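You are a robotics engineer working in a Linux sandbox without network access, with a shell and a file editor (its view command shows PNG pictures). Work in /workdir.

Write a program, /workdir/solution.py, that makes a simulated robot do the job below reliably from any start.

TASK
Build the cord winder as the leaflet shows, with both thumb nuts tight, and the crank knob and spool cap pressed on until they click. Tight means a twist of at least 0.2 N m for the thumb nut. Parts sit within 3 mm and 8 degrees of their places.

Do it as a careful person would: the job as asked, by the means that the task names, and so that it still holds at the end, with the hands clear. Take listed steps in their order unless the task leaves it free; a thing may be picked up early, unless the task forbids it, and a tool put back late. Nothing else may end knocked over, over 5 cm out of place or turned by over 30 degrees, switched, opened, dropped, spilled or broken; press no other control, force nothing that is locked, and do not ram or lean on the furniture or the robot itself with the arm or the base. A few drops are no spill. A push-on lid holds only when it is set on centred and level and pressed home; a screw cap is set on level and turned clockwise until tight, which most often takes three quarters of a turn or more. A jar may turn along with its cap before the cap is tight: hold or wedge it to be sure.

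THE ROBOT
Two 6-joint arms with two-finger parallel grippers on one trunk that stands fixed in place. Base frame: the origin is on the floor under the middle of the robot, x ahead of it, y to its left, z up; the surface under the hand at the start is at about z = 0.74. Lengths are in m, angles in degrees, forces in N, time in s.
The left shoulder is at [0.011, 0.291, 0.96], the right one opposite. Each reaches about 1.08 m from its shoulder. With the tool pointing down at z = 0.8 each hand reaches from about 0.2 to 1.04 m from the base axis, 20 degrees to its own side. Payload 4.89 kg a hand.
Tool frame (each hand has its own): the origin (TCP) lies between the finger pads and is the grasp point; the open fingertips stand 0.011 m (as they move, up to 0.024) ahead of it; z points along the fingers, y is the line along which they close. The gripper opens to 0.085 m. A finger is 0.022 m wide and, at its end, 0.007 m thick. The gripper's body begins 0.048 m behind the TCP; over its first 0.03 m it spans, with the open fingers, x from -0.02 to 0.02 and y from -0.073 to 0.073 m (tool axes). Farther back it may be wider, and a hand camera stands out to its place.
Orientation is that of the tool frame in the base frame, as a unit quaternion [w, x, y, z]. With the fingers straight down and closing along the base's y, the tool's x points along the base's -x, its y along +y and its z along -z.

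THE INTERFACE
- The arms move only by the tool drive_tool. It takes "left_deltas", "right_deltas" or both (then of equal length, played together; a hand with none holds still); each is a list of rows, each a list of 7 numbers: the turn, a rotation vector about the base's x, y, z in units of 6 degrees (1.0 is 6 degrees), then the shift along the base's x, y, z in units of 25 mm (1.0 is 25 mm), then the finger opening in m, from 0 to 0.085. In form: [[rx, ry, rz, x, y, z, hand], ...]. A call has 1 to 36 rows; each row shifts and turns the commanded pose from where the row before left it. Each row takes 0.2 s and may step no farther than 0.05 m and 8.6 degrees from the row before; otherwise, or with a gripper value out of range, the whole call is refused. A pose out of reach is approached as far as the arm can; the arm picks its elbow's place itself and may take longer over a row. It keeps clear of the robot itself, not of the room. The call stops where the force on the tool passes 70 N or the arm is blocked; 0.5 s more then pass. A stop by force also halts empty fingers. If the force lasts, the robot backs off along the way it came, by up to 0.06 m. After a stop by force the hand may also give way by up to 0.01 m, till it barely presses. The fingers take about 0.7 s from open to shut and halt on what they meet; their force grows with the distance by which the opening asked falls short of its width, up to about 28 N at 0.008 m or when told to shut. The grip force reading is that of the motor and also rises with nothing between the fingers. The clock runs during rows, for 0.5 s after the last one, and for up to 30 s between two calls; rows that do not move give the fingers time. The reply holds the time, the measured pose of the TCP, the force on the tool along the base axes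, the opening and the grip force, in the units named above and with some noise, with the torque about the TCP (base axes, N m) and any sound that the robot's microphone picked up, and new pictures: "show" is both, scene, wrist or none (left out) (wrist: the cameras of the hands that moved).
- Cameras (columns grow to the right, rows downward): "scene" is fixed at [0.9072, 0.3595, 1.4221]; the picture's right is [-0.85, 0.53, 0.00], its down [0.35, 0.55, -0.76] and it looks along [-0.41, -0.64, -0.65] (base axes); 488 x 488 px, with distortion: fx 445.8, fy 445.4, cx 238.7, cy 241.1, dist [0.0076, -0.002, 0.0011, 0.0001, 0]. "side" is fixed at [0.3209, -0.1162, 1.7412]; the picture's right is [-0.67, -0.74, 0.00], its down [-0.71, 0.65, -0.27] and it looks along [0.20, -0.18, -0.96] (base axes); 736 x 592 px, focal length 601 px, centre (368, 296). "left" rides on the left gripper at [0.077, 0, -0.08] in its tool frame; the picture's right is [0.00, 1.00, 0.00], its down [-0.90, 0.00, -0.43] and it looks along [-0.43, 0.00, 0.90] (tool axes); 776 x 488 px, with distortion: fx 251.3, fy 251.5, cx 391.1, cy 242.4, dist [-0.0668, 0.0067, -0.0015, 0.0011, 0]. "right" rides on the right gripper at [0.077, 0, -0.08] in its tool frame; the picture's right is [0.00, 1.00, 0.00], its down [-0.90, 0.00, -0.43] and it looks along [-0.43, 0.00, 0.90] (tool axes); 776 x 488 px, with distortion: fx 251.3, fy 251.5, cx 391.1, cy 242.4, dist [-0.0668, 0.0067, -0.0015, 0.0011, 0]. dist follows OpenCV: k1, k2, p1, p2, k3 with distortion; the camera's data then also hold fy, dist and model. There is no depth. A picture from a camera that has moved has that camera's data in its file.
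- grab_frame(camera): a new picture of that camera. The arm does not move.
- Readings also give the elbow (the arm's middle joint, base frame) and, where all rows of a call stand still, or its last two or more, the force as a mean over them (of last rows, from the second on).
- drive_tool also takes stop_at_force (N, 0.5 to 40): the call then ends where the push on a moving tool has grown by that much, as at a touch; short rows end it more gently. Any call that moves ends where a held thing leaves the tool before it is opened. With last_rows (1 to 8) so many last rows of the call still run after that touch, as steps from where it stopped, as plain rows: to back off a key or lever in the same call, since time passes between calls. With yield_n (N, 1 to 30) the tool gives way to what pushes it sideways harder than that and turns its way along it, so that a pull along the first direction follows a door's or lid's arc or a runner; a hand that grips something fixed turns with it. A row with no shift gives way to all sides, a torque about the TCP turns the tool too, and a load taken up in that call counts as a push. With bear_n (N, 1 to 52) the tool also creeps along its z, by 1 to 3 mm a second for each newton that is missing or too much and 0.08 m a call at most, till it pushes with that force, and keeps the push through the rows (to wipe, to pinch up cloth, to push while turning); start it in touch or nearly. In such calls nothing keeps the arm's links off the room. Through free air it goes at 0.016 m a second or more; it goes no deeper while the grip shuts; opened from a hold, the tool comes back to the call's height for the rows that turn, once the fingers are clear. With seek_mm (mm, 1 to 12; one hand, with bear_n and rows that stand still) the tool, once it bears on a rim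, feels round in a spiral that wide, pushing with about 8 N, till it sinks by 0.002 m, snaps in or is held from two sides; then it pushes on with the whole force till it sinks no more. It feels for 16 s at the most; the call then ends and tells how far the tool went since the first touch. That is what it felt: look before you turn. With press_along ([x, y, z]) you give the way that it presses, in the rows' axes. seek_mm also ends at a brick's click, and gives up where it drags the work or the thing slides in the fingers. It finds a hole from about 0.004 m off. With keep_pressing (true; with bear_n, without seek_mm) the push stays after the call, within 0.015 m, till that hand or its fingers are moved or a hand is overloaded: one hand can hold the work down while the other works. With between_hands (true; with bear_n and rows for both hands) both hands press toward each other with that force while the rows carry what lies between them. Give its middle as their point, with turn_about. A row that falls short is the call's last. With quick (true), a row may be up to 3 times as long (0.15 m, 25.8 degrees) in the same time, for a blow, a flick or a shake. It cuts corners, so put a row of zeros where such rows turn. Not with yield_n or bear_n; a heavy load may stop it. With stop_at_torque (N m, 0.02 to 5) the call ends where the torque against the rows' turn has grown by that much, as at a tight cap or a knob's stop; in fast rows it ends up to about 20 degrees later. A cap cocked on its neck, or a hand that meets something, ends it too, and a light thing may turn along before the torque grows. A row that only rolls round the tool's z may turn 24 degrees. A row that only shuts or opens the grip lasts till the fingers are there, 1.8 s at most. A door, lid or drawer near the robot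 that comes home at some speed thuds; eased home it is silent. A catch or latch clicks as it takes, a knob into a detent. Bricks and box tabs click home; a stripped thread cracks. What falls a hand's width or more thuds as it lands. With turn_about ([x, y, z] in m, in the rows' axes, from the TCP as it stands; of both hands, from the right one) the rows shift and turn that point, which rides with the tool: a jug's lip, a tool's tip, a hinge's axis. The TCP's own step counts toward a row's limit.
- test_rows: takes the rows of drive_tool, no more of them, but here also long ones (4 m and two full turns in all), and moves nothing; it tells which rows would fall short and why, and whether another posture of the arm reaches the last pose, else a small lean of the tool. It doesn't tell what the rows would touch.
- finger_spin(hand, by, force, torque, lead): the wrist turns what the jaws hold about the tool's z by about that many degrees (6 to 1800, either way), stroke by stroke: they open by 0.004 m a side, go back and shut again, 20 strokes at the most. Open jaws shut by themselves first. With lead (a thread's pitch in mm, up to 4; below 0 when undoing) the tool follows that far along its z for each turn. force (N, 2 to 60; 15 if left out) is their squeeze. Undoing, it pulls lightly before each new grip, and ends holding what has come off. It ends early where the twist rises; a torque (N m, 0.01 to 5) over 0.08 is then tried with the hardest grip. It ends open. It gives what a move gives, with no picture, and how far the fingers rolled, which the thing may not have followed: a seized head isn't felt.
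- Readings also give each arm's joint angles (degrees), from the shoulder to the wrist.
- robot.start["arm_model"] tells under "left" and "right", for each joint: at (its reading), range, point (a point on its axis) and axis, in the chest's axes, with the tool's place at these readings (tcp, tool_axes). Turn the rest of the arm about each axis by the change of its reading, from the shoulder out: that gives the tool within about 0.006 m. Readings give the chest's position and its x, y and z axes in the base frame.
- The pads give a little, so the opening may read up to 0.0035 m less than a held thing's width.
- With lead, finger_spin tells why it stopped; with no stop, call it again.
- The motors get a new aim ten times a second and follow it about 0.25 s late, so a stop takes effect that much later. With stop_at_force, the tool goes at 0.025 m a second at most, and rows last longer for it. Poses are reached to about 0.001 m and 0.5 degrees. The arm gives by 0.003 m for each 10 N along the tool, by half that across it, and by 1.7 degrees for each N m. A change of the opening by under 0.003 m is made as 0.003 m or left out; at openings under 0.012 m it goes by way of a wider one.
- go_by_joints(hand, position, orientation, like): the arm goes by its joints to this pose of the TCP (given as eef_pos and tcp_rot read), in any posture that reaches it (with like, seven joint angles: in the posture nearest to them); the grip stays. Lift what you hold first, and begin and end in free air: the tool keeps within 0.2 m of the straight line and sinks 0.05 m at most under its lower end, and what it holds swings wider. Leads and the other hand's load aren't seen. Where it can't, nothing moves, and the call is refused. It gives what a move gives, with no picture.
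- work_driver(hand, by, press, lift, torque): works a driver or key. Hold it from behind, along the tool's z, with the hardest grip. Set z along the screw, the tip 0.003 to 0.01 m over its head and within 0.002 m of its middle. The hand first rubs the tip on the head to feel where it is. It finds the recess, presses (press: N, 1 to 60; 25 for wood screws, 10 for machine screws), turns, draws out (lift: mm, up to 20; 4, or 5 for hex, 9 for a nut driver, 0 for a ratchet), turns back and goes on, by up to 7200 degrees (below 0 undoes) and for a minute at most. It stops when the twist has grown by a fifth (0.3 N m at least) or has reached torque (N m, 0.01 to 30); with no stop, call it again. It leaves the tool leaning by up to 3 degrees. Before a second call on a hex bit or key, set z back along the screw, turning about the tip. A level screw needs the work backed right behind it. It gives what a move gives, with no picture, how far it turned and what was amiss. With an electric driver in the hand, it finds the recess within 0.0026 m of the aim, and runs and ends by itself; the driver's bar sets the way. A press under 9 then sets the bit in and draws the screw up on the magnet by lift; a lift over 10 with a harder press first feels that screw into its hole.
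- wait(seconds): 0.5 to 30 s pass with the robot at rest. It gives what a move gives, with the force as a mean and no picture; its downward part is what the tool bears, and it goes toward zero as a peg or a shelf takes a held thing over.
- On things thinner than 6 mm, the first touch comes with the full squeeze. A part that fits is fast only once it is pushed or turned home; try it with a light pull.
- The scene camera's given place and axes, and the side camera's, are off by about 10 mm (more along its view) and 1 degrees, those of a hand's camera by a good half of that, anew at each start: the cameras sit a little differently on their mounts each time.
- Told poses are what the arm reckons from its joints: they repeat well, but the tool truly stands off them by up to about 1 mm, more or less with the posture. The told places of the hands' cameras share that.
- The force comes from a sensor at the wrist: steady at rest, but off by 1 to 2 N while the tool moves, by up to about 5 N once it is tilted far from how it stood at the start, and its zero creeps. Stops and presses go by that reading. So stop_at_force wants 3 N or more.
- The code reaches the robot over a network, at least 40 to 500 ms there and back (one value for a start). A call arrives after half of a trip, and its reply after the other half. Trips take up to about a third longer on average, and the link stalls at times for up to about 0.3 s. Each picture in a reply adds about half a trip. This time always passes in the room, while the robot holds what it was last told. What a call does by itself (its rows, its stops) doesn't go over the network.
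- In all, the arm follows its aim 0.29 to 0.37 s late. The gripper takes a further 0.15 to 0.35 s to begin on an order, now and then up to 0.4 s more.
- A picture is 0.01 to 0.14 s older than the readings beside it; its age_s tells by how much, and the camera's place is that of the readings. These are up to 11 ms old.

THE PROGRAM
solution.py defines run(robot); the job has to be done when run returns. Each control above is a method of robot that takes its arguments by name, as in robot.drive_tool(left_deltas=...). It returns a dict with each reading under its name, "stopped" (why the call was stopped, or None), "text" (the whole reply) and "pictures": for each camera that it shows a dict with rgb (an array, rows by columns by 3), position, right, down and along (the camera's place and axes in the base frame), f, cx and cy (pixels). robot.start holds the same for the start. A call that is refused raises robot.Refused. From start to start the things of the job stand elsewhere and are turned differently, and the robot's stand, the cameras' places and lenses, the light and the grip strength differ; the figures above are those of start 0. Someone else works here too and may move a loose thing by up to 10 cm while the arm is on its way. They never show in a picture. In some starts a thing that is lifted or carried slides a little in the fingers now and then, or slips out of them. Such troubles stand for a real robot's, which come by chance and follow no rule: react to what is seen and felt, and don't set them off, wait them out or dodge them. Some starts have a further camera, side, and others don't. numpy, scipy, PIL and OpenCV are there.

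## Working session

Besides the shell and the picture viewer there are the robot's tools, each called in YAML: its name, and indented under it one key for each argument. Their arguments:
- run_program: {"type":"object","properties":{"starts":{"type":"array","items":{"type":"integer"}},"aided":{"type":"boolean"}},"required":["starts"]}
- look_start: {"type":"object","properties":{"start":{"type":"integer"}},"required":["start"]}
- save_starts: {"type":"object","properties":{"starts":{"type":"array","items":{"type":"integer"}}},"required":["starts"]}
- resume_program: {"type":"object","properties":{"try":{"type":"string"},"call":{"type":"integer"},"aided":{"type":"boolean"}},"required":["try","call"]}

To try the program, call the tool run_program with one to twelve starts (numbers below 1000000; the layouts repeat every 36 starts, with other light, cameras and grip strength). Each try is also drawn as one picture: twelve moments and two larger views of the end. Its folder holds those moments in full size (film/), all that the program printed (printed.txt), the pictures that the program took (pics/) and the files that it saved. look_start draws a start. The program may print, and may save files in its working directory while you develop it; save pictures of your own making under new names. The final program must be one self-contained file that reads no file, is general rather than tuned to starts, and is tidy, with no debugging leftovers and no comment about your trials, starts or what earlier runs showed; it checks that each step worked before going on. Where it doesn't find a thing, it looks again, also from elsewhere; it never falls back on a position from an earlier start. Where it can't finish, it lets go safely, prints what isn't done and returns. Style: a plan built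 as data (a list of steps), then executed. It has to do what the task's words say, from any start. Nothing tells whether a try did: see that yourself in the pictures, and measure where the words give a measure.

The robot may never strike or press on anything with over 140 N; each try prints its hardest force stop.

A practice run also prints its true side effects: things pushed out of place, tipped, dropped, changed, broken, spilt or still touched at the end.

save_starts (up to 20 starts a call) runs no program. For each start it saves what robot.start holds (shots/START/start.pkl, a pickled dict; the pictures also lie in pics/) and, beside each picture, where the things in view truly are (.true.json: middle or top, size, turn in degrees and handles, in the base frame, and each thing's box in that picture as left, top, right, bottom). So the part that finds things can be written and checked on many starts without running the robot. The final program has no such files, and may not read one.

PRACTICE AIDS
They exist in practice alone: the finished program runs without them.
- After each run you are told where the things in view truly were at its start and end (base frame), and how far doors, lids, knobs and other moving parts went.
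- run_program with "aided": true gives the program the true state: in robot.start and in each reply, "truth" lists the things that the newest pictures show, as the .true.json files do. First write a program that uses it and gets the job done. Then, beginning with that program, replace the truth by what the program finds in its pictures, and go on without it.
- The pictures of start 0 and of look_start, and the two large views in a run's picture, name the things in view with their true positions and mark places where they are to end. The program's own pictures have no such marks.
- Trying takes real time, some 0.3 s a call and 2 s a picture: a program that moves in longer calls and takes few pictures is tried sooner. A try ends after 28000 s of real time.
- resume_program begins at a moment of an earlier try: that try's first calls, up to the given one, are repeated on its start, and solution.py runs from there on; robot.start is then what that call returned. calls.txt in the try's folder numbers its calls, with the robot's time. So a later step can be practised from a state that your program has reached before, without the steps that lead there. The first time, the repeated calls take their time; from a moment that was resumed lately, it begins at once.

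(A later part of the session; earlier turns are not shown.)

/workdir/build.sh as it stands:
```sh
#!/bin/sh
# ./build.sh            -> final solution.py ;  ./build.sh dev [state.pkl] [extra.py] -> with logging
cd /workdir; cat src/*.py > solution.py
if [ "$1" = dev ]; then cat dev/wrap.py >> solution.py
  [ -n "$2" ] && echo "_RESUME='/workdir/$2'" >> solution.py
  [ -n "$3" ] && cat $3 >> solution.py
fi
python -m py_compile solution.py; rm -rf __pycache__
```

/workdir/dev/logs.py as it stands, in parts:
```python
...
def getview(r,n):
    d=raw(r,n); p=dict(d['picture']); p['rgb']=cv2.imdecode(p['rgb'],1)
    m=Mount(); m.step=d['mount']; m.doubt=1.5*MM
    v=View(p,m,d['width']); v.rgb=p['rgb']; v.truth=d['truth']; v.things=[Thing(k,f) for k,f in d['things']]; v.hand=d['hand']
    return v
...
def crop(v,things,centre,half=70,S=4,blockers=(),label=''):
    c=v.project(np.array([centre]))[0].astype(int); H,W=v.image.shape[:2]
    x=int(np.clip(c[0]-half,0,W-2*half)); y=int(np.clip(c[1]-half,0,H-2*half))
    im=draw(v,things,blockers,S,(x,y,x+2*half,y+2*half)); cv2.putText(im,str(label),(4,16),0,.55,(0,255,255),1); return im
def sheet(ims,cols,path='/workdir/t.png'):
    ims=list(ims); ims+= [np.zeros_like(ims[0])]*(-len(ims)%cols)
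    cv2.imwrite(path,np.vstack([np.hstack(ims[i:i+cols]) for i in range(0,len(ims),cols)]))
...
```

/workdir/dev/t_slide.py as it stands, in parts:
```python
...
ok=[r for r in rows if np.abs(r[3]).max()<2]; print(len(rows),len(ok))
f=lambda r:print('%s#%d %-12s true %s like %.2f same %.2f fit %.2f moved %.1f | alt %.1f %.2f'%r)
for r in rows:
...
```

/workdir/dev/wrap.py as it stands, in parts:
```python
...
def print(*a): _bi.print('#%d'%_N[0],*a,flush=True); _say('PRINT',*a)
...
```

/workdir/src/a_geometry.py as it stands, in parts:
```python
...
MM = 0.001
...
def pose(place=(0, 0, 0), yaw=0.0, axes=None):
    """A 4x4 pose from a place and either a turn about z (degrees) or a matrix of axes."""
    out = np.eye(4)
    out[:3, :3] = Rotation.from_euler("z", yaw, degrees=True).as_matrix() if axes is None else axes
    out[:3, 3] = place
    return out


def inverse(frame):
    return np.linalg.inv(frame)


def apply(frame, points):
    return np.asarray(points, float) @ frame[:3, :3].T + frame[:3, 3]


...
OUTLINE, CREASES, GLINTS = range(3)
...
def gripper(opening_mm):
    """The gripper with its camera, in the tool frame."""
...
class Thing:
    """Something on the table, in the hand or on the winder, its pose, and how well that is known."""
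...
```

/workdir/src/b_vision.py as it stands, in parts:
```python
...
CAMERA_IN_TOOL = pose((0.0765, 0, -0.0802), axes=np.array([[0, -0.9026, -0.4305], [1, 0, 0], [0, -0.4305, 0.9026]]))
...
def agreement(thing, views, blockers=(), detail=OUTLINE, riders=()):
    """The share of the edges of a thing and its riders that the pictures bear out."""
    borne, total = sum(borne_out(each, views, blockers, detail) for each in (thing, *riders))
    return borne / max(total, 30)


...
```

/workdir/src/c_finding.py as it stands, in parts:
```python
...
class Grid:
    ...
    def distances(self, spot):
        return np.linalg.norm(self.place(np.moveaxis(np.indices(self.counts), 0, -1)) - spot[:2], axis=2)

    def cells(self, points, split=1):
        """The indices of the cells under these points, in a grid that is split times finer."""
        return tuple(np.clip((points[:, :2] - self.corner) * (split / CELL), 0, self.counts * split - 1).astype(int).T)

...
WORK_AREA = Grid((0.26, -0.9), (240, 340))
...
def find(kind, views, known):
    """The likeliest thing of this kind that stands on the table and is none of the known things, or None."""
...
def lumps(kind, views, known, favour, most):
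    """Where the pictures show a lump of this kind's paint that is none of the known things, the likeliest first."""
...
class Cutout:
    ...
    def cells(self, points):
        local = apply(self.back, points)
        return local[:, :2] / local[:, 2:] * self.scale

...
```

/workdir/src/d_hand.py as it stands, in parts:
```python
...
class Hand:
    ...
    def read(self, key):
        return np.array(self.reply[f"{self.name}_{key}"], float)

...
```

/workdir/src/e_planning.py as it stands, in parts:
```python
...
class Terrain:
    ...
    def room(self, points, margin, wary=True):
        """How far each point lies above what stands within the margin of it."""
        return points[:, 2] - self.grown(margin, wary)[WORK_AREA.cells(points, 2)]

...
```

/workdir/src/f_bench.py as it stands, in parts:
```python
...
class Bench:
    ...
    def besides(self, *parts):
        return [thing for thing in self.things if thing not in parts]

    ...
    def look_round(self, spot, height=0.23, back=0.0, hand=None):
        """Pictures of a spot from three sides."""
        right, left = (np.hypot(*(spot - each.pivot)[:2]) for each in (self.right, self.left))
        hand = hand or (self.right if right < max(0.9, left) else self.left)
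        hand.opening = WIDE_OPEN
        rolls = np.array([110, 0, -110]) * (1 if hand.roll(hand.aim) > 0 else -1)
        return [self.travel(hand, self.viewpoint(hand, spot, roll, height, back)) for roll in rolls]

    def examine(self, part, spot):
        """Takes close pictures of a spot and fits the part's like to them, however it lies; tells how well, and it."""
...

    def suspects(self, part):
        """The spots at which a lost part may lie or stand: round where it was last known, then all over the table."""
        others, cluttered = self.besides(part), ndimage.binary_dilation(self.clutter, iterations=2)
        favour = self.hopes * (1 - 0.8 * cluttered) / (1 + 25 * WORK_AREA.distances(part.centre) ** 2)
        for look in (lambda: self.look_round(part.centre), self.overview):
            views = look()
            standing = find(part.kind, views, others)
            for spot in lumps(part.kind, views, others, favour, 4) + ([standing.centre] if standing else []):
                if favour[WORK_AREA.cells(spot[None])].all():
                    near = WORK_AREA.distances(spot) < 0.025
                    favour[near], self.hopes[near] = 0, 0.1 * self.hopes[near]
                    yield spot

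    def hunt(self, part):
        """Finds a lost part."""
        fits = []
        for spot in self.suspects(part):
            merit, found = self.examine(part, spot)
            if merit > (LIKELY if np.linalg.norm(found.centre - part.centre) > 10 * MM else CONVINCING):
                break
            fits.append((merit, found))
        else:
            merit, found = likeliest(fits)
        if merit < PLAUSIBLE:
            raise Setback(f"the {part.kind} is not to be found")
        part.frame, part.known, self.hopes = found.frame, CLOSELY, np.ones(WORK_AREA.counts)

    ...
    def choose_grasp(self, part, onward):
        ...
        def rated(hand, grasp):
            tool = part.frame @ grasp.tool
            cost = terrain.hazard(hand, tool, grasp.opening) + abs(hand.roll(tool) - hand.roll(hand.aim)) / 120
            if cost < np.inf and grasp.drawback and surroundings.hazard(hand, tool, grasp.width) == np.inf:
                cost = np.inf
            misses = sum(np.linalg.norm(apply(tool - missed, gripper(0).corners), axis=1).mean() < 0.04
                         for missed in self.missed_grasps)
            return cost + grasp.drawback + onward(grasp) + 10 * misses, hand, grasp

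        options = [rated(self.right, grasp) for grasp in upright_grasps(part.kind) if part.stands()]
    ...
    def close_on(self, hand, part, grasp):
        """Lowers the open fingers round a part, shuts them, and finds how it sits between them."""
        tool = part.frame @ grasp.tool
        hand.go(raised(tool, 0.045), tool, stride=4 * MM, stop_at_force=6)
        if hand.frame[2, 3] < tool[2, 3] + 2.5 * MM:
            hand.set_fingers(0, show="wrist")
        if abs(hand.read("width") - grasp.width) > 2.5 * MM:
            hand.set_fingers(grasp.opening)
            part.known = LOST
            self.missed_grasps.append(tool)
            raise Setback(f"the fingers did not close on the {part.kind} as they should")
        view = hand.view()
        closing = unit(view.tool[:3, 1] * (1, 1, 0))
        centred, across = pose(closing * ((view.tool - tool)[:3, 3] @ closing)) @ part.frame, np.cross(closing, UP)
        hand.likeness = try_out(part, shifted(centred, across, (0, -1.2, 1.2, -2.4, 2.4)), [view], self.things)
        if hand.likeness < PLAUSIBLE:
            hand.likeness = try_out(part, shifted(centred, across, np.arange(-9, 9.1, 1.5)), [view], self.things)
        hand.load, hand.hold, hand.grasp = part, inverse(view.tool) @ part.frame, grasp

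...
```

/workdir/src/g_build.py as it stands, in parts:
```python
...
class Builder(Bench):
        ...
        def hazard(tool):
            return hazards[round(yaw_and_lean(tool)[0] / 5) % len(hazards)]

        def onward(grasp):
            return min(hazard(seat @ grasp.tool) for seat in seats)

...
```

```bash
cd /workdir && for s in 20 11; do echo == $s; grep -E 'FALSE|examined|SETBACK|force|block' runs/030_start$s/dev.log | grep -v "stop_at_force': 6} .* w[0-9.]* *$" | cut -c1-200; done; echo == 130; grep -n -A14 'STEP press_on spool cap' runs/030_start130/dev.log | cut -c1-190
```

```text
== 20
#32 t120 FALSE crank knob [761.3 366.5 757.4] clutter [ True]
#38 t142  examined crank knob [761.3 366.5 757.4] -> [761.5 367.3 764.7] lean 94 agr 0.24 true[  14.5 -749.3  -10.7] tilt 0
#38 t142 FALSE crank knob [ 774. -382.  758.] clutter [False]
#45 t190  examined crank knob [ 774. -382.  758.] -> [ 773.6 -383.1  753.6] lean 72 agr 0.04 true[2.4 1.1 0.4] tilt 0
#45 t190 FALSE crank knob [ 990. -638.  746.] clutter [ True]
#51 t220  examined crank knob [ 990. -638.  746.] -> [ 990.3 -643.9  752. ] lean 126 agr 0.19 true[-214.3  261.9    2. ] tilt 0
#51 t220 FALSE thumb nut [703.7 298.4 749.9] clutter [ True]
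#58 t269  examined thumb nut [703.7 298.4 749.9] -> [705.4 290.3 761.8] lean 16 agr 0.24 true[  -7.4 -270.3  -14.8] tilt 0
#58 t269 FALSE thumb nut [ 802. -102.  752.] clutter [False]
#65 t318  examined thumb nut [ 802. -102.  752.] -> [ 801.5 -105.7  751.1] lean 95 agr 0.16 true[ 0.5  0.7 -4.1] tilt 0
#65 t318 FALSE thumb nut [950. 230. 746.] clutter [ True]
#70 t363  examined thumb nut [950. 230. 746.] -> [965.4 231.7 753.8] lean 46 agr 0.19 true[-267.4 -211.7   -6.8] tilt 0
#70 t363 FALSE spool cap [587.1 450.5 749. ] clutter [ True]
#75 t405  examined spool cap [587.1 450.5 749. ] -> [581.3 483.7 751.8] lean 90 agr 0.26 true[ 157.7 -926.7   -4.8] tilt 0
#75 t405 FALSE spool cap [1082. -502.  746.] clutter [ True]
#82 t452  examined spool cap [1082. -502.  746.] -> [1078.6 -499.6  760.9] lean 39 agr 0.00 true[-339.6   56.6  -13.9] tilt 0
#82 t452 FALSE spool cap [1086. -534.  746.] clutter [ True]
#88 t481  examined spool cap [1086. -534.  746.] -> [1052.3 -543.9  757.8] lean 24 agr 0.02 true[-313.3  100.9  -10.8] tilt 0
#88 t481 FALSE cord guide [714.5 455.  751.3] clutter [False]
#94 t517  examined cord guide [714.5 455.  751.3] -> [680.3 444.7 755.1] lean 71 agr 0.37 true[   -4.3 -1097.7    10.9] tilt 0
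#94 t517 FALSE cord guide [1186. -522.  746.] clutter [ True]
#100 t557  examined cord guide [1186. -522.  746.] -> [1108.6 -578.1  736.6] lean 158 agr 0.19 true[-432.6  -74.9   29.4] tilt 0
#100 t557 FALSE cord guide [1138. -530.  746.] clutter [ True]
#106 t584  examined cord guide [1138. -530.  746.] -> [1081.  -552.8  768.5] lean 23 agr 0.07 true[-405.  -100.2   -2.5] tilt 0
#106 t584 FALSE idler gear [964.7 251.7 745. ] clutter [ True]
#111 t614  examined idler gear [964.7 251.7 745. ] -> [971.  261.  787.6] lean 67 agr 0.13 true[-441.  -370.   -42.6] tilt 0
#111 t614 FALSE idler gear [706. 290. 764.] clutter [ True]
#117 t662  examined idler gear [706. 290. 764.] -> [708.4 287.5 765.6] lean 87 agr 0.13 true[-178.4 -396.5  -20.6] tilt 0
#117 t662 FALSE idler gear [ 802. -102.  746.] clutter [False]
#124 t716  examined idler gear [ 802. -102.  746.] -> [ 816.9 -121.6  788.5] lean 85 agr 0.07 true[-286.9   12.6  -43.5] tilt 0
== 11
#32 t121 FALSE crank knob [760.2 365.1 757.4] clutter [ True]
#38 t144  examined crank knob [760.2 365.1 757.4] -> [761.4 366.4 763.5] lean 88 agr 0.31 true[-313.4 -692.4   -9.5] tilt 0
#38 t144 FALSE crank knob [ 990. -638.  746.] clutter [ True]
#45 t191  examined crank knob [ 990. -638.  746.] -> [ 985.5 -646.5  751.7] lean 131 agr 0.25 true[-537.5  320.5    2.3] tilt 0
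#45 t191 FALSE crank knob [ 450. -330.  758.] clutter [False]
#51 t234  examined crank knob [ 450. -330.  758.] -> [ 447.2 -325.3  752.1] lean 77 agr 0.05 true[ 0.8 -0.7  1.9] tilt 0
#51 t234 FALSE thumb nut [955.4 256.  749.9] clutter [ True]
#56 t266  examined thumb nut [955.4 256.  749.9] -> [956.2 209.2 752.7] lean 90 agr 0.17 true[-198.2 -296.2   -5.7] tilt 0
#56 t266 FALSE thumb nut [706. 290. 764.] clutter [ True]
#62 t308  examined thumb nut [706. 290. 764.] -> [704.8 290.  763.3] lean 17 agr 0.28 true[  53.2 -377.   -16.3] tilt 0
#62 t308 FALSE thumb nut [994. -14. 746.] clutter [False]
#69 t359  examined thumb nut [994. -14. 746.] -> [968.   -1.7 754.6] lean 108 agr 0.08 true[-210.   -85.3   -7.6] tilt 0
#69 t359 FALSE spindle gear [710.  98. 746.] clutter [False]
#75 t403  examined spindle gear [710.  98. 746.] -> [717.4  89.3 777.7] lean 0 agr 0.04 true[-7.4  7.7  0.3] tilt 0
#75 t403 FALSE spindle gear [ 986. -770.  770.] clutter [ True]
#78 t433  examined spindle gear [ 986. -770.  770.] -> [ 999.  -750.   748.1] lean 99 agr 0.15 true[-289.   847.    29.9] tilt 0
#78 t433 FALSE crank [570.  447.9 746.9] clutter [ True]
#84 t485  examined crank [570.  447.9 746.9] -> [585.6 463.6 755.8] lean 113 agr 0.23 true[-105.6 -926.6   -0.8] tilt 0
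#84 t485 FALSE crank [1098. -494.  746.] clutter [ True]
#91 t531  examined crank [1098. -494.  746.] -> [1047.9 -505.3  755.5] lean 149 agr 0.07 true[-567.9   42.3   -0.5] tilt 0
#91 t531 FALSE crank [1150. -478.  746.] clutter [ True]
#97 t558  examined crank [1150. -478.  746.] -> [1083.9 -483.3  752.7] lean 35 agr 0.07 true[-603.9   20.3    2.3] tilt 0
#97 t558 FALSE large gear [1218.  -62.  746.] clutter [ True]
#101 t583  examined large gear [1218.  -62.  746.] -> [1165.6  -70.4  755.2] lean 132 agr 0.00 true[-639.6  -47.6    2.8] tilt 0
#101 t583 FALSE large gear [1166.  -66.  746.] clutter [ True]
#107 t619  examined large gear [1166.  -66.  746.] -> [1183.6  -65.7  752.6] lean 132 agr 0.00 true[-657.6  -52.3    5.4] tilt 0
#107 t619 FALSE large gear [886. 438. 746.] clutter [ True]
#111 t654  examined large gear [886. 438. 746.] -> [898.  411.  768.3] lean 86 agr 0.28 true[-372.  -529.   -10.3] tilt 0
#111 t654 FALSE spool [ 830. -542.  776.] clutter [False]
#115 t702  examined spool [ 830. -542.  776.] -> [ 815.5 -524.2  762.9] lean 90 agr 0.00 true[-73.5  14.2  -2.9] tilt 0
#115 t702 FALSE spool [626. 294. 764.] clutter [ True]
#121 t735  examined spool [626. 294. 764.] -> [613.5 294.  770.4] lean 86 agr 0.08 true[ 128.5 -804.   -10.4] tilt 0
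#121 t735 FALSE spool [894. 410. 800.] clutter [ True]
#124 t772  examined spool [894. 410. 800.] -> [912.2 410.7 762.9] lean 90 agr 0.01 true[-170.2 -920.7   -2.9] tilt 0
== 130
223:#283 t858 STEP press_on spool cap cpu 98 rss 272
224-#284 t860  grasp spool cap right drawback 0 lean 0 roll -55
225-#285 t864  recognise spool cap  [ 0.2 -0.2 -0.3] 0.77
226-#285 t864  grasp spool cap right drawback 0 lean 0 roll -56
227-#287 t870    drive_ right {'stop_at_force': 6} [ 963.8 -495.9  817.3] F [-0.5 -0.7  0.4] w48.1   
228-#287 t870  recognise spool cap  [0.1 0.1 0.1] 0.72
229-#288 t874    drive_ right {'stop_at_force': 6} [ 964.5 -496.   766.6] F [-0.3 -0.5 -0.1] w48.1   
230-#289 t876  held spool cap w23.5 [ 0.2 -3.7 -0.2 -0.2 -0.1 -0. ] 0.29
231-#290 t883  base [ 0.2 -0.3 -0.1] 0.83
232-#290 t883  hold False [-0.  0. -4.  0.  0.  0.] 0.14
233-#290 t883 PRINT Setback: the spool cap has slid in the fingers.
234-#291 t888  hold True [ 0.6  0.6  0.  -0.   0.   0.1] 0.27
235-#293 t892    drive_ right {'stop_at_force': 3} [ 587.9 -287.9  766.6] F [-0.3 -0.4  0.3] w23.5  stopped in row 11 (right hand): force 
236-#295 t896  put down spool cap [ 589.7 -290.5  747.6] lean 0 known 0
237-#299 t911  base [ 0.1 -0.   0. ] 0.77
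```

```bash
cd /workdir && python3 - <<'E'
def sub(path,old,new):
    s=open(path).read(); assert s.count(old)==1,(path,old[:60],s.count(old)); open(path,'w').write(s.replace(old,new))
def between(path,a,b,new):
    s=open(path).read(); i=s.index(a); j=s.index(b,i); open(path,'w').write(s[:i]+new+s[j:])
f='src/f_bench.py'
between(f,'    def suspects(self','    def hunt(','''    def suspects(self, part):
        """Spots where a lost part may be, with their chances: round where it was last known, then all over."""
        others, cluttered = self.besides(part), ndimage.binary_dilation(self.clutter, iterations=2)
        chances = (1 - 0.8 * cluttered) / (1 + 25 * WORK_AREA.distances(part.centre) ** 2)
        favour = chances * self.hopes
        for look in (lambda: self.look_round(part.centre), self.overview):
            views = look()
            standing = find(part.kind, views, others)
            for spot in lumps(part.kind, views, others, favour, 4) + ([standing.centre] if standing else []):
                cell, near = WORK_AREA.cells(spot[None]), WORK_AREA.distances(spot) < 0.025
                if favour[cell].item():
                    favour[near], self.hopes[near] = 0, 0.1 * self.hopes[near]
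                    yield spot, chances[cell].item()

''')
sub(f,'''        """Finds a lost part."""
        fits = []
        for spot in self.suspects(part):
            merit, found = self.examine(part, spot)
''','''        """Finds a lost part. In an unlikely place it has to fit better, as other things look much like it."""
        fits = []
        for spot, chance in self.suspects(part):
            share, found = self.examine(part, spot)
            merit = share * chance ** 0.2
''')
import re,glob,numpy as np
from collections import defaultdict
S=defaultdict(list)
for p in sorted(glob.glob('runs/0[23]*/dev.log')):
    if p<'runs/022': continue
    L=open(p).read().split('\n'); db=None
    for i,l in enumerate(L):
        m=re.search(r'grasp .* drawback (\d+)',l)
        if m: db=int(m[1])
        m=re.search(r'#(\d+) t\d+  held (.*) w([\d.]+) \[(.*)\] ([\d.]+)',l)
        if m and db==0:
            v=np.array(m[4].split(),float); nxt=next((x for x in L[i+1:] if 'Setback' in x or 'lowered' in x),'')
            j=L.index(nxt,i) if nxt else i
            wig=sum('wiggle' in x for x in L[i:j])
            S[m[2]].append((np.hypot(*v[:2]),float(m[5]),p.split('/')[1],m[1],wig,nxt.split('Setback')[-1][:45] if 'Setback' in nxt else 'ok'))
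for k,v in S.items():
    o=np.array([x[0] for x in v]);l=np.array([x[1] for x in v])
    print(k,len(v),'offset pct',np.percentile(o,[50,80,95,100]).round(1),'likeness',np.percentile(l,[0,10,50]).round(2),'wiggles',np.bincount([x[4] for x in v]))
    for x in v:
        if x[0]>1.3 or 'seat' in x[5] or x[4]>1: print('     %.1f %.2f'%x[:2],*x[2:])
E
```

```text
large gear 38 offset pct [0.5 0.9 1.2 1.2] likeness [0.38 0.44 0.52] wiggles [31  7]
spindle gear 36 offset pct [0.8 1.2 1.8 2. ] likeness [0.34 0.42 0.52] wiggles [23 11  2]
     1.8 0.57 022_start13 37 0 ok
     1.1 0.54 022_start18 46 2 ok
     1.7 0.49 022_start20 48 2 ok
     1.8 0.52 023_start34 59 0 : the spindle gear slipped from the fingers.
     2.0 0.48 023_start34 74 1 ok
     1.4 0.44 025_start39 94 1 ok
     1.5 0.42 025_start52 119 1 ok
idler gear 33 offset pct [0.6 0.8 1.2 1.6] likeness [0.39 0.5  0.56] wiggles [22 11]
     1.3 0.53 022_start18 63 0 ok
     1.6 0.52 022_start20 65 0 ok
bridge 41 offset pct [0.5 0.9 1.1 1.2] likeness [0.44 0.78 0.85] wiggles [33  3  3  1  1]
     0.6 0.84 022_start20 91 2 ok
     0.8 0.73 025_start42 158 3 ok
     1.0 0.44 026_start27 151 4 : the bridge does not find its seat.
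     1.2 0.90 026_start27 187 2 ok
     0.6 0.91 030_start128 88 2 ok
thumb nut 67 offset pct [0.6 1.  1.6 1.9] likeness [0.38 0.45 0.54] wiggles [32 21  8  4  2]
     1.7 0.51 022_start20 108 0 ok
     1.0 0.45 022_start23 117 4 ok
     1.4 0.53 022_start7 111 1 ok
     1.1 0.53 022_start7 154 2 ok
     0.8 0.61 023_start29 193 2 ok
     0.4 0.58 023_start33 119 2 ok
     0.8 0.55 023_start34 182 4 ok
     1.7 0.52 023_start34 268 2 ok
     0.3 0.48 025_start45 149 2 ok
     1.9 0.55 025_start50 226 0 : the thumb nut slipped from the fingers.
     1.7 0.57 025_start50 260 2 ok
     0.1 0.55 025_start52 191 2 ok
     0.0 0.54 025_start57 172 3 ok
     1.3 0.43 026_start27 215 3 ok
     0.9 0.40 026_start27 263 3 ok
     0.2 0.47 030_start128 106 3 ok
     0.2 0.48 030_start128 154 2 ok
crank 35 offset pct [0.7 1.2 1.4 1.7] likeness [0.32 0.46 0.55] wiggles [32  3]
     1.4 0.72 022_start7 229 0 ok
     1.4 0.50 023_start34 344 0 ok
     1.4 0.51 025_start36 350 0 ok
     1.7 0.36 030_start128 228 1 ok
crank knob 36 offset pct [0.5 0.9 1.3 1.5] likeness [0.44 0.46 0.61] wiggles [33  2  0  0  1]
     0.2 0.46 022_start18 237 4 : the crank knob does not find its seat.
     1.4 0.56 025_start50 390 0 ok
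     1.5 0.59 025_start52 355 0 : the crank knob slipped from the fingers.
spool 35 offset pct [0.7 1.2 1.8 2.1] likeness [0.26 0.41 0.52] wiggles [31  4]
     1.8 0.54 022_start15 227 0 ok
     1.5 0.50 022_start20 267 0 ok
     1.3 0.26 023_start24 382 0 : the spool slipped from the fingers.
     1.5 0.35 023_start24 397 0 ok
     2.1 0.50 023_start33 307 0 : the spool slipped from the fingers.
     1.8 0.53 023_start33 322 0 ok
spool cap 34 offset pct [0.6 1.  1.5 3.7] likeness [0.29 0.45 0.54] wiggles [34]
     1.4 0.44 022_start19 252 0 ok
     1.6 0.57 023_start33 365 0 ok
     1.4 0.60 025_start42 510 0 : the spool cap slipped from the fingers.
     3.7 0.29 030_start130 289 0 : the spool cap has slid in the fingers.
cord guide 33 offset pct [0.6 1.1 1.4 1.6] likeness [0.37 0.45 0.53] wiggles [26  6  1]
     1.3 0.53 022_start11 261 1 ok
     1.5 0.46 022_start13 253 0 ok
     1.6 0.71 023_start29 408 0 ok
     1.1 0.79 025_start37 457 2 ok
     1.4 0.47 025_start39 434 0 ok
```

```bash
cd /workdir && cat dev/logs.py | head -50; sed -n 1,30p dev/ex.py; sed -n 237,275p runs/030_start130/dev.log | cut -c1-170
```

```text
exec(open('/workdir/dev/data.py').read())
np.set_printoptions(precision=1,suppress=True,linewidth=200)
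def rundir(r):
    return r if os.path.isdir(str(r)) else glob.glob('/workdir/runs/%03d_start%s'%(int(str(r).split('_')[0]),(str(r).split('_')+['*'])[1]))[0]
def calls(r): return sorted(int(os.path.basename(f)[1:-4]) for f in glob.glob(rundir(r)+'/v*.pkl'))
def raw(r,n): return pickle.load(open(rundir(r)+'/v%d.pkl'%n,'rb'))
def getview(r,n):
    d=raw(r,n); p=dict(d['picture']); p['rgb']=cv2.imdecode(p['rgb'],1)
    m=Mount(); m.step=d['mount']; m.doubt=1.5*MM
    v=View(p,m,d['width']); v.rgb=p['rgb']; v.truth=d['truth']; v.things=[Thing(k,f) for k,f in d['things']]; v.hand=d['hand']
    return v
def rel(a,b):
    d=inverse(a)@b; return np.r_[d[:3,3]*1000,np.degrees(cv2.Rodrigues(d[:3,:3])[0].ravel())]
def crop(v,things,centre,half=70,S=4,blockers=(),label=''):
    c=v.project(np.array([centre]))[0].astype(int); H,W=v.image.shape[:2]
    x=int(np.clip(c[0]-half,0,W-2*half)); y=int(np.clip(c[1]-half,0,H-2*half))
    im=draw(v,things,blockers,S,(x,y,x+2*half,y+2*half)); cv2.putText(im,str(label),(4,16),0,.55,(0,255,255),1); return im
def sheet(ims,cols,path='/workdir/t.png'):
    ims=list(ims); ims+= [np.zeros_like(ims[0])]*(-len(ims)%cols)
    cv2.imwrite(path,np.vstack([np.hstack(ims[i:i+cols]) for i in range(0,len(ims),cols)]))
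def history(r,names):
    last={}
    for n in calls(r):
        for i,t in enumerate(raw(r,n)['truth'] or []):
            if t['name'] in names:
                s=(t['centre'],t['yaw'],t['tilt'],t['foot_top_z'])
                if s not in last.setdefault(t['name'],[])[-2:]: print(n,t['name'],*s); last[t['name']].append(s)
# ex.py run: examinations that were wrong or weak, and the tilts of all parts in the last pictures
import sys,glob,re,numpy as np,pickle,os
for d in sorted(glob.glob('/workdir/runs/%03d_start*'%int(sys.argv[1])),key=lambda d:int(d.split('start')[-1])):
    L=open(d+'/dev.log').read(); n=0
    for m in re.finditer(r'#(\d+) t\d+  examined ([a-z ]+) \[.*?\] -> \[(.*?)\] lean (\d+) agr ([\d.]+) (?:true\[(.*?)\] tilt (\d+))?',L):
        n+=1; e=np.array((m.group(6) or '99').split(),float); t=int(m.group(7) or 0); l=int(m.group(4))
        if np.abs(e).max()>2.5 or min(abs(l-t),abs(180-l-t) if m.group(2) in('bridge','spool','idler gear') else 99)>6 or float(m.group(5))<.4: print('  ',d[-2:],re.sub(' +',' ',m.group(0)))
    vs=sorted(glob.glob(d+'/v*.pkl'),key=lambda f:int(os.path.basename(f)[1:-4]))[-3:]
    T={}
    for f in vs:
        for t in pickle.load(open(f,'rb'))['truth'] or []:
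            if t['tilt']>1 and 'plunger' not in t['name'] and 'bobbin' not in t['name']: T[t['name']]=t['tilt']
    print(d.split('/')[-1],n,'examinations; tilts',T)
#299 t911  base [ 0.1 -0.   0. ] 0.77
#304 t930    drive_ right {'stop_at_force': 6} [ 600.4 -252.7  800. ] F [-0.3 -0.7  0.5] w85.3   
#306 t938    drive_ right {'stop_at_force': 6} [ 545.6 -290.5  800.4] F [-0.3 -0.7  0.3] w85.3   
#308 t946    drive_ right {'stop_at_force': 6} [ 598.6 -328.3  799.4] F [-0.1 -0.8 -0.3] w85.3   
#308 t946  examined spool cap [ 586. -290.  746.] -> [ 587.5 -287.1  747.5] lean 0 agr 0.81 true[-0.5  0.1 -0.5] tilt 0
#308 t946  grasp spool cap right drawback 0 lean 0 roll 97
#309 t956  recognise spool cap  [ 0.2  0.  -0. ] 0.92
#309 t956  grasp spool cap right drawback 0 lean 0 roll 87
#311 t962    drive_ right {'stop_at_force': 6} [ 587.1 -287.2  817.3] F [-0.2 -0.8  0.4] w48.3   
#311 t962  recognise spool cap  [-0.3  0.  -0.1] 0.91
#312 t966    drive_ right {'stop_at_force': 6} [ 586.9 -287.   766.6] F [-0.3 -0.1  0.2] w48.3   
#313 t967  held spool cap w23.5 [ 0.4  0.3 -0.6 -0.2 -0.1  0.3] 0.61
#314 t972  base [-0.7  0.3 -0.1] 0.76
#314 t972  hold True [-0.   0.1 -0.   0.  -0.  -0.1] 0.68
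#315 t974  base [-0.7  0.4 -0.1] 0.75
#315 t974  hold True [ 0.  -0.   0.   0.  -0.  -0.1] 0.61
#317 t978    drive_ right {'stop_at_force': 4} [ 741.1 -286.2  848. ] F [-0.5 -0.8  1. ] w23.5  stopped in row 11 (right hand): force 
#318 t979    drive_ right {'bear_n': 4} [ 741.5 -286.1  847.8] F [-0.6 -0.9  5.9] w23.5   
#318 t979  lowered [ 0.8 -0.5  0.9 -0.2 -0.1  0.1]
#319 t982    drive_ right {'stop_at_force': 28} [ 741.8 -286.1  845.8] F [-2.1 -0.8 17.6] w23.5   heard: snap
#320 t984 STEP put_on cord guide cpu 112 rss 272
#321 t985  grasp cord guide right drawback 0 lean 0 roll -29
#322 t989  recognise cord guide  [-0.  -0.1 -0.4] 0.74
#322 t989  grasp cord guide right drawback 0 lean 0 roll -30
#324 t994    drive_ right {'stop_at_force': 6} [ 862.2 -182.3  819. ] F [-0.3 -0.2  0. ] w48.1   
#324 t994  recognise cord guide  [ 0.  -0.2  0.4] 0.74
#325 t998    drive_ right {'stop_at_force': 6} [ 862.4 -182.   768.7] F [-0.4 -0.4  0.2] w48.1   
#326 t1001  held cord guide w24.0 [-0.5 -0.1 -0.3 -0.1  0.1 -0.2] 0.63
#327 t1006  base [ 0.1  0.4 -0.1] 0.85
#327 t1006  hold True [-0.2 -0.   0.  -0.  -0.  -0. ] 0.58
#328 t1008  base [-0.3  0.4 -0. ] 0.84
#328 t1008  hold True [ 0.3 -0.  -0.   0.   0.   0.2] 0.73
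#331 t1014    drive_ right {'stop_at_force': 4} [ 738.5 -368.8  783.1] F [ 0.1 -0.6  0.5] w24.0  stopped in row 12 (right hand): force 
#332 t1015    drive_ right {'bear_n': 4} [ 738.5 -368.8  783. ] F [-1.5 -0.8  4.6] w24.0   
#332 t1015  lowered [-0.3  0.2  0.6 -0.   0.  -0.1]
#335 t1020  base [ 0.1  0.4 -0.1] 0.88
#335 t1020  confirmed  cord guide 0.77 [-0.3  0.7  0.7] yaw 179.5
#335 t1020 STEP inspect winder cpu 113 rss 272
#339 t1034  base [ 0.1  0.3 -0. ] 0.79
```

```bash
cd /workdir && cat > dev/cap130.py <<'E'
exec(open('/workdir/dev/logs.py').read())
ims=[]
for r,n in (('30_130',289),('30_130',290),('30_130',313),('22_18',237)):
    v=getview(r,n);kind='spool cap' if r=='30_130' else 'crank knob';t=next(t for t in v.things if t.kind==kind)
    tr=next(x for x in v.truth if x['name']==kind);true=Thing(kind,pose(np.array(tr['centre'])-t.shape.middle))
    print(n,'true in tool',apply(inverse(v.tool),true.middle)*1000,'agr',agreement(true,[v],[],CREASES))
    ims+=[crop(v,[],true.middle,60,3,label=n),crop(v,[true],true.middle,60,3,label='truth')]
sheet(ims,4)
E
python3 dev/cap130.py; grep -n -B12 -A3 'knob does not find' runs/022_start18/dev.log | cut -c1-170
```

```text
289 true in tool [ 0.5 -0.4 18.7] agr 0.04460154443587923
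290 true in tool [ 0.5  0.5 18.5] agr 0.5738758025848898
313 true in tool [-0.7  0.  19.1] agr 0.48180004332329124
237 true in tool [ 0.1 -0.5 16.5] agr 0.24439963947735563
178-#241 t731    drive_ right {'stop_at_force': 4} [ 800.  -118.   836.1] F [-0.5  0.2  1.3] w18.9  stopped in row 6 (right hand): force 
179-#242 t736    drive_ right {'bear_n': 4} [ 800.3 -118.   836. ] F [-0.4 -0.2  2.7] w18.9   
180-#242 t736  wiggle 0.5 0 sank 0.1
181-#243 t737    drive_ right {'stop_at_force': 4} [ 800.6 -117.9  836.3] F [-0.7 -0.3  1.5] w18.9  stopped in row 3 (right hand): force 
182-#244 t741    drive_ right {'bear_n': 4} [ 800.5 -118.2  836.3] F [-0.5 -0.4  3.2] w18.9   
183-#244 t741  wiggle 1.1 0 sank -0.0
184-#245 t742    drive_ right {'stop_at_force': 4} [ 800.7 -118.3  836.3] F [-0.4  0.2  2.2] w18.9  stopped in row 3 (right hand): force 
185-#246 t747    drive_ right {'bear_n': 4} [ 800.3 -118.5  836.2] F [-0.8 -0.8  3.2] w18.9   
186-#246 t747  wiggle 1.7 0 sank 0.1
187-#247 t748    drive_ right {'stop_at_force': 4} [ 800.5 -118.6  836.2] F [-0.8  0.   1.3] w18.9  stopped in row 3 (right hand): force 
188-#248 t752    drive_ right {'bear_n': 4} [ 800.5 -118.5  836.1] F [-0.4 -0.7  5. ] w18.9   
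189-#248 t752  wiggle 2.3 0 sank 0.1
190:#248 t752 PRINT Setback: the crank knob does not find its seat.
191-#249 t756  hold True [ 0.   0.   0.   0.   0.  -0.1] 0.69
192-#251 t760    drive_ right {'stop_at_force': 3} [ 649.3 -112.   768.9] F [-0.4  0.1  1. ] w18.9  stopped in row 10 (right hand): force 
193-#253 t764  put down crank knob [ 649.8 -110.   754.1] lean 0 known 1
```

View /workdir/t.png

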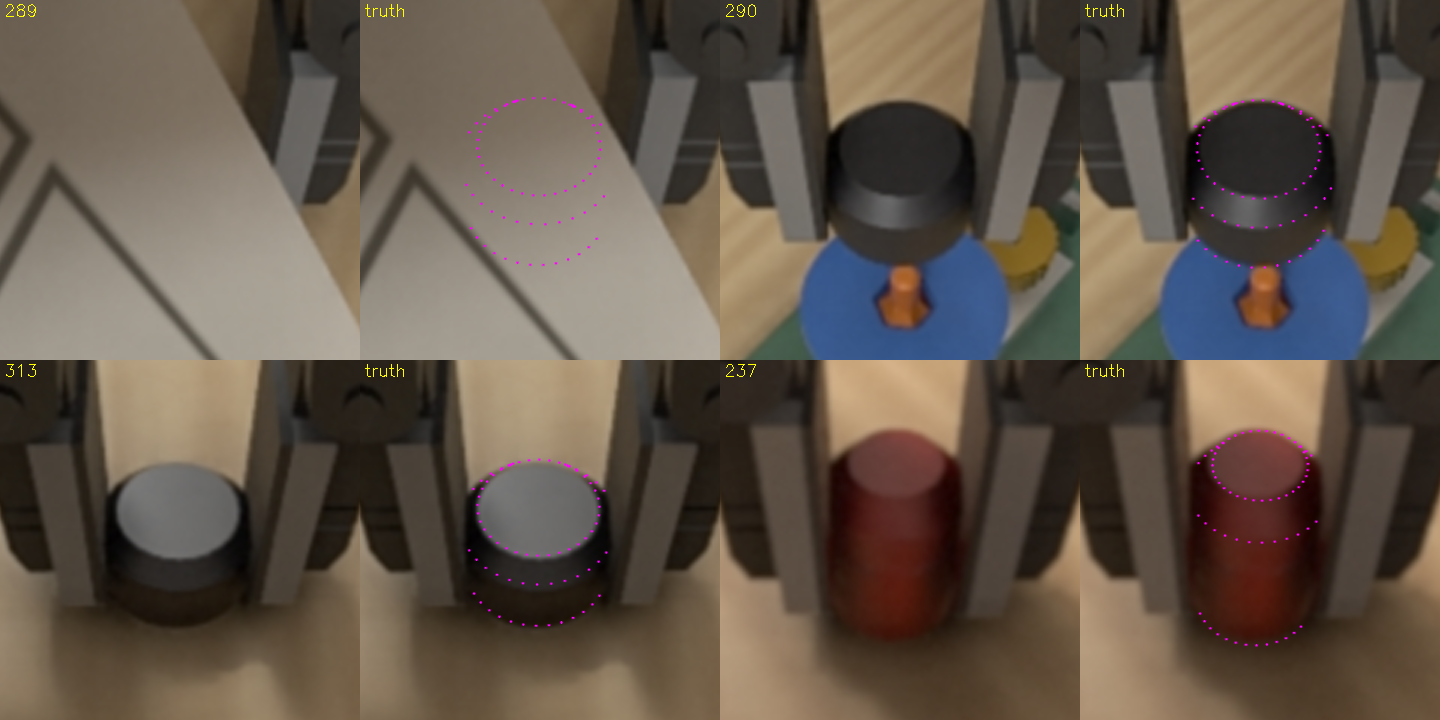

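```bash
cd /workdir && python3 - <<'E'
def sub(path,old,new):
    s=open(path).read(); assert s.count(old)==1,(path,old[:60],s.count(old)); open(path,'w').write(s.replace(old,new))
f='src/f_bench.py'
sub(f,'''            if cost < np.inf and grasp.drawback and surroundings.hazard(hand, tool, grasp.width) == np.inf:
                cost = np.inf
            misses = sum(np.linalg.norm(apply(tool - missed, gripper(0).corners), axis=1).mean() < 0.04
                         for missed in self.missed_grasps)
            return cost + grasp.drawback + onward(grasp) + 10 * misses, hand, grasp
''','''            if cost == np.inf or grasp.drawback and surroundings.hazard(hand, tool, grasp.width) == np.inf:
                return np.inf, hand, grasp
            blind = surroundings.room(apply(tool, np.linspace(0, CAMERA_IN_TOOL[:3, 3], 8)), 2 * MM, False).min() < 0
            misses = sum(np.linalg.norm(apply(tool - missed, gripper(0).corners), axis=1).mean() < 0.04
                         for missed in self.missed_grasps)
            return cost + grasp.drawback + onward(grasp) + 10 * (misses + blind), hand, grasp
''')
E
./build.sh dev; python3 dev/t_plan2.py 22 & python3 dev/t_plan2.py 21; wait
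```

```text
22 17s ['thumb nut/L9', 'spool cap/R20']   
21 21s ['spindle gear/L20', 'thumb nut/L0', 'crank knob/R20']   
```

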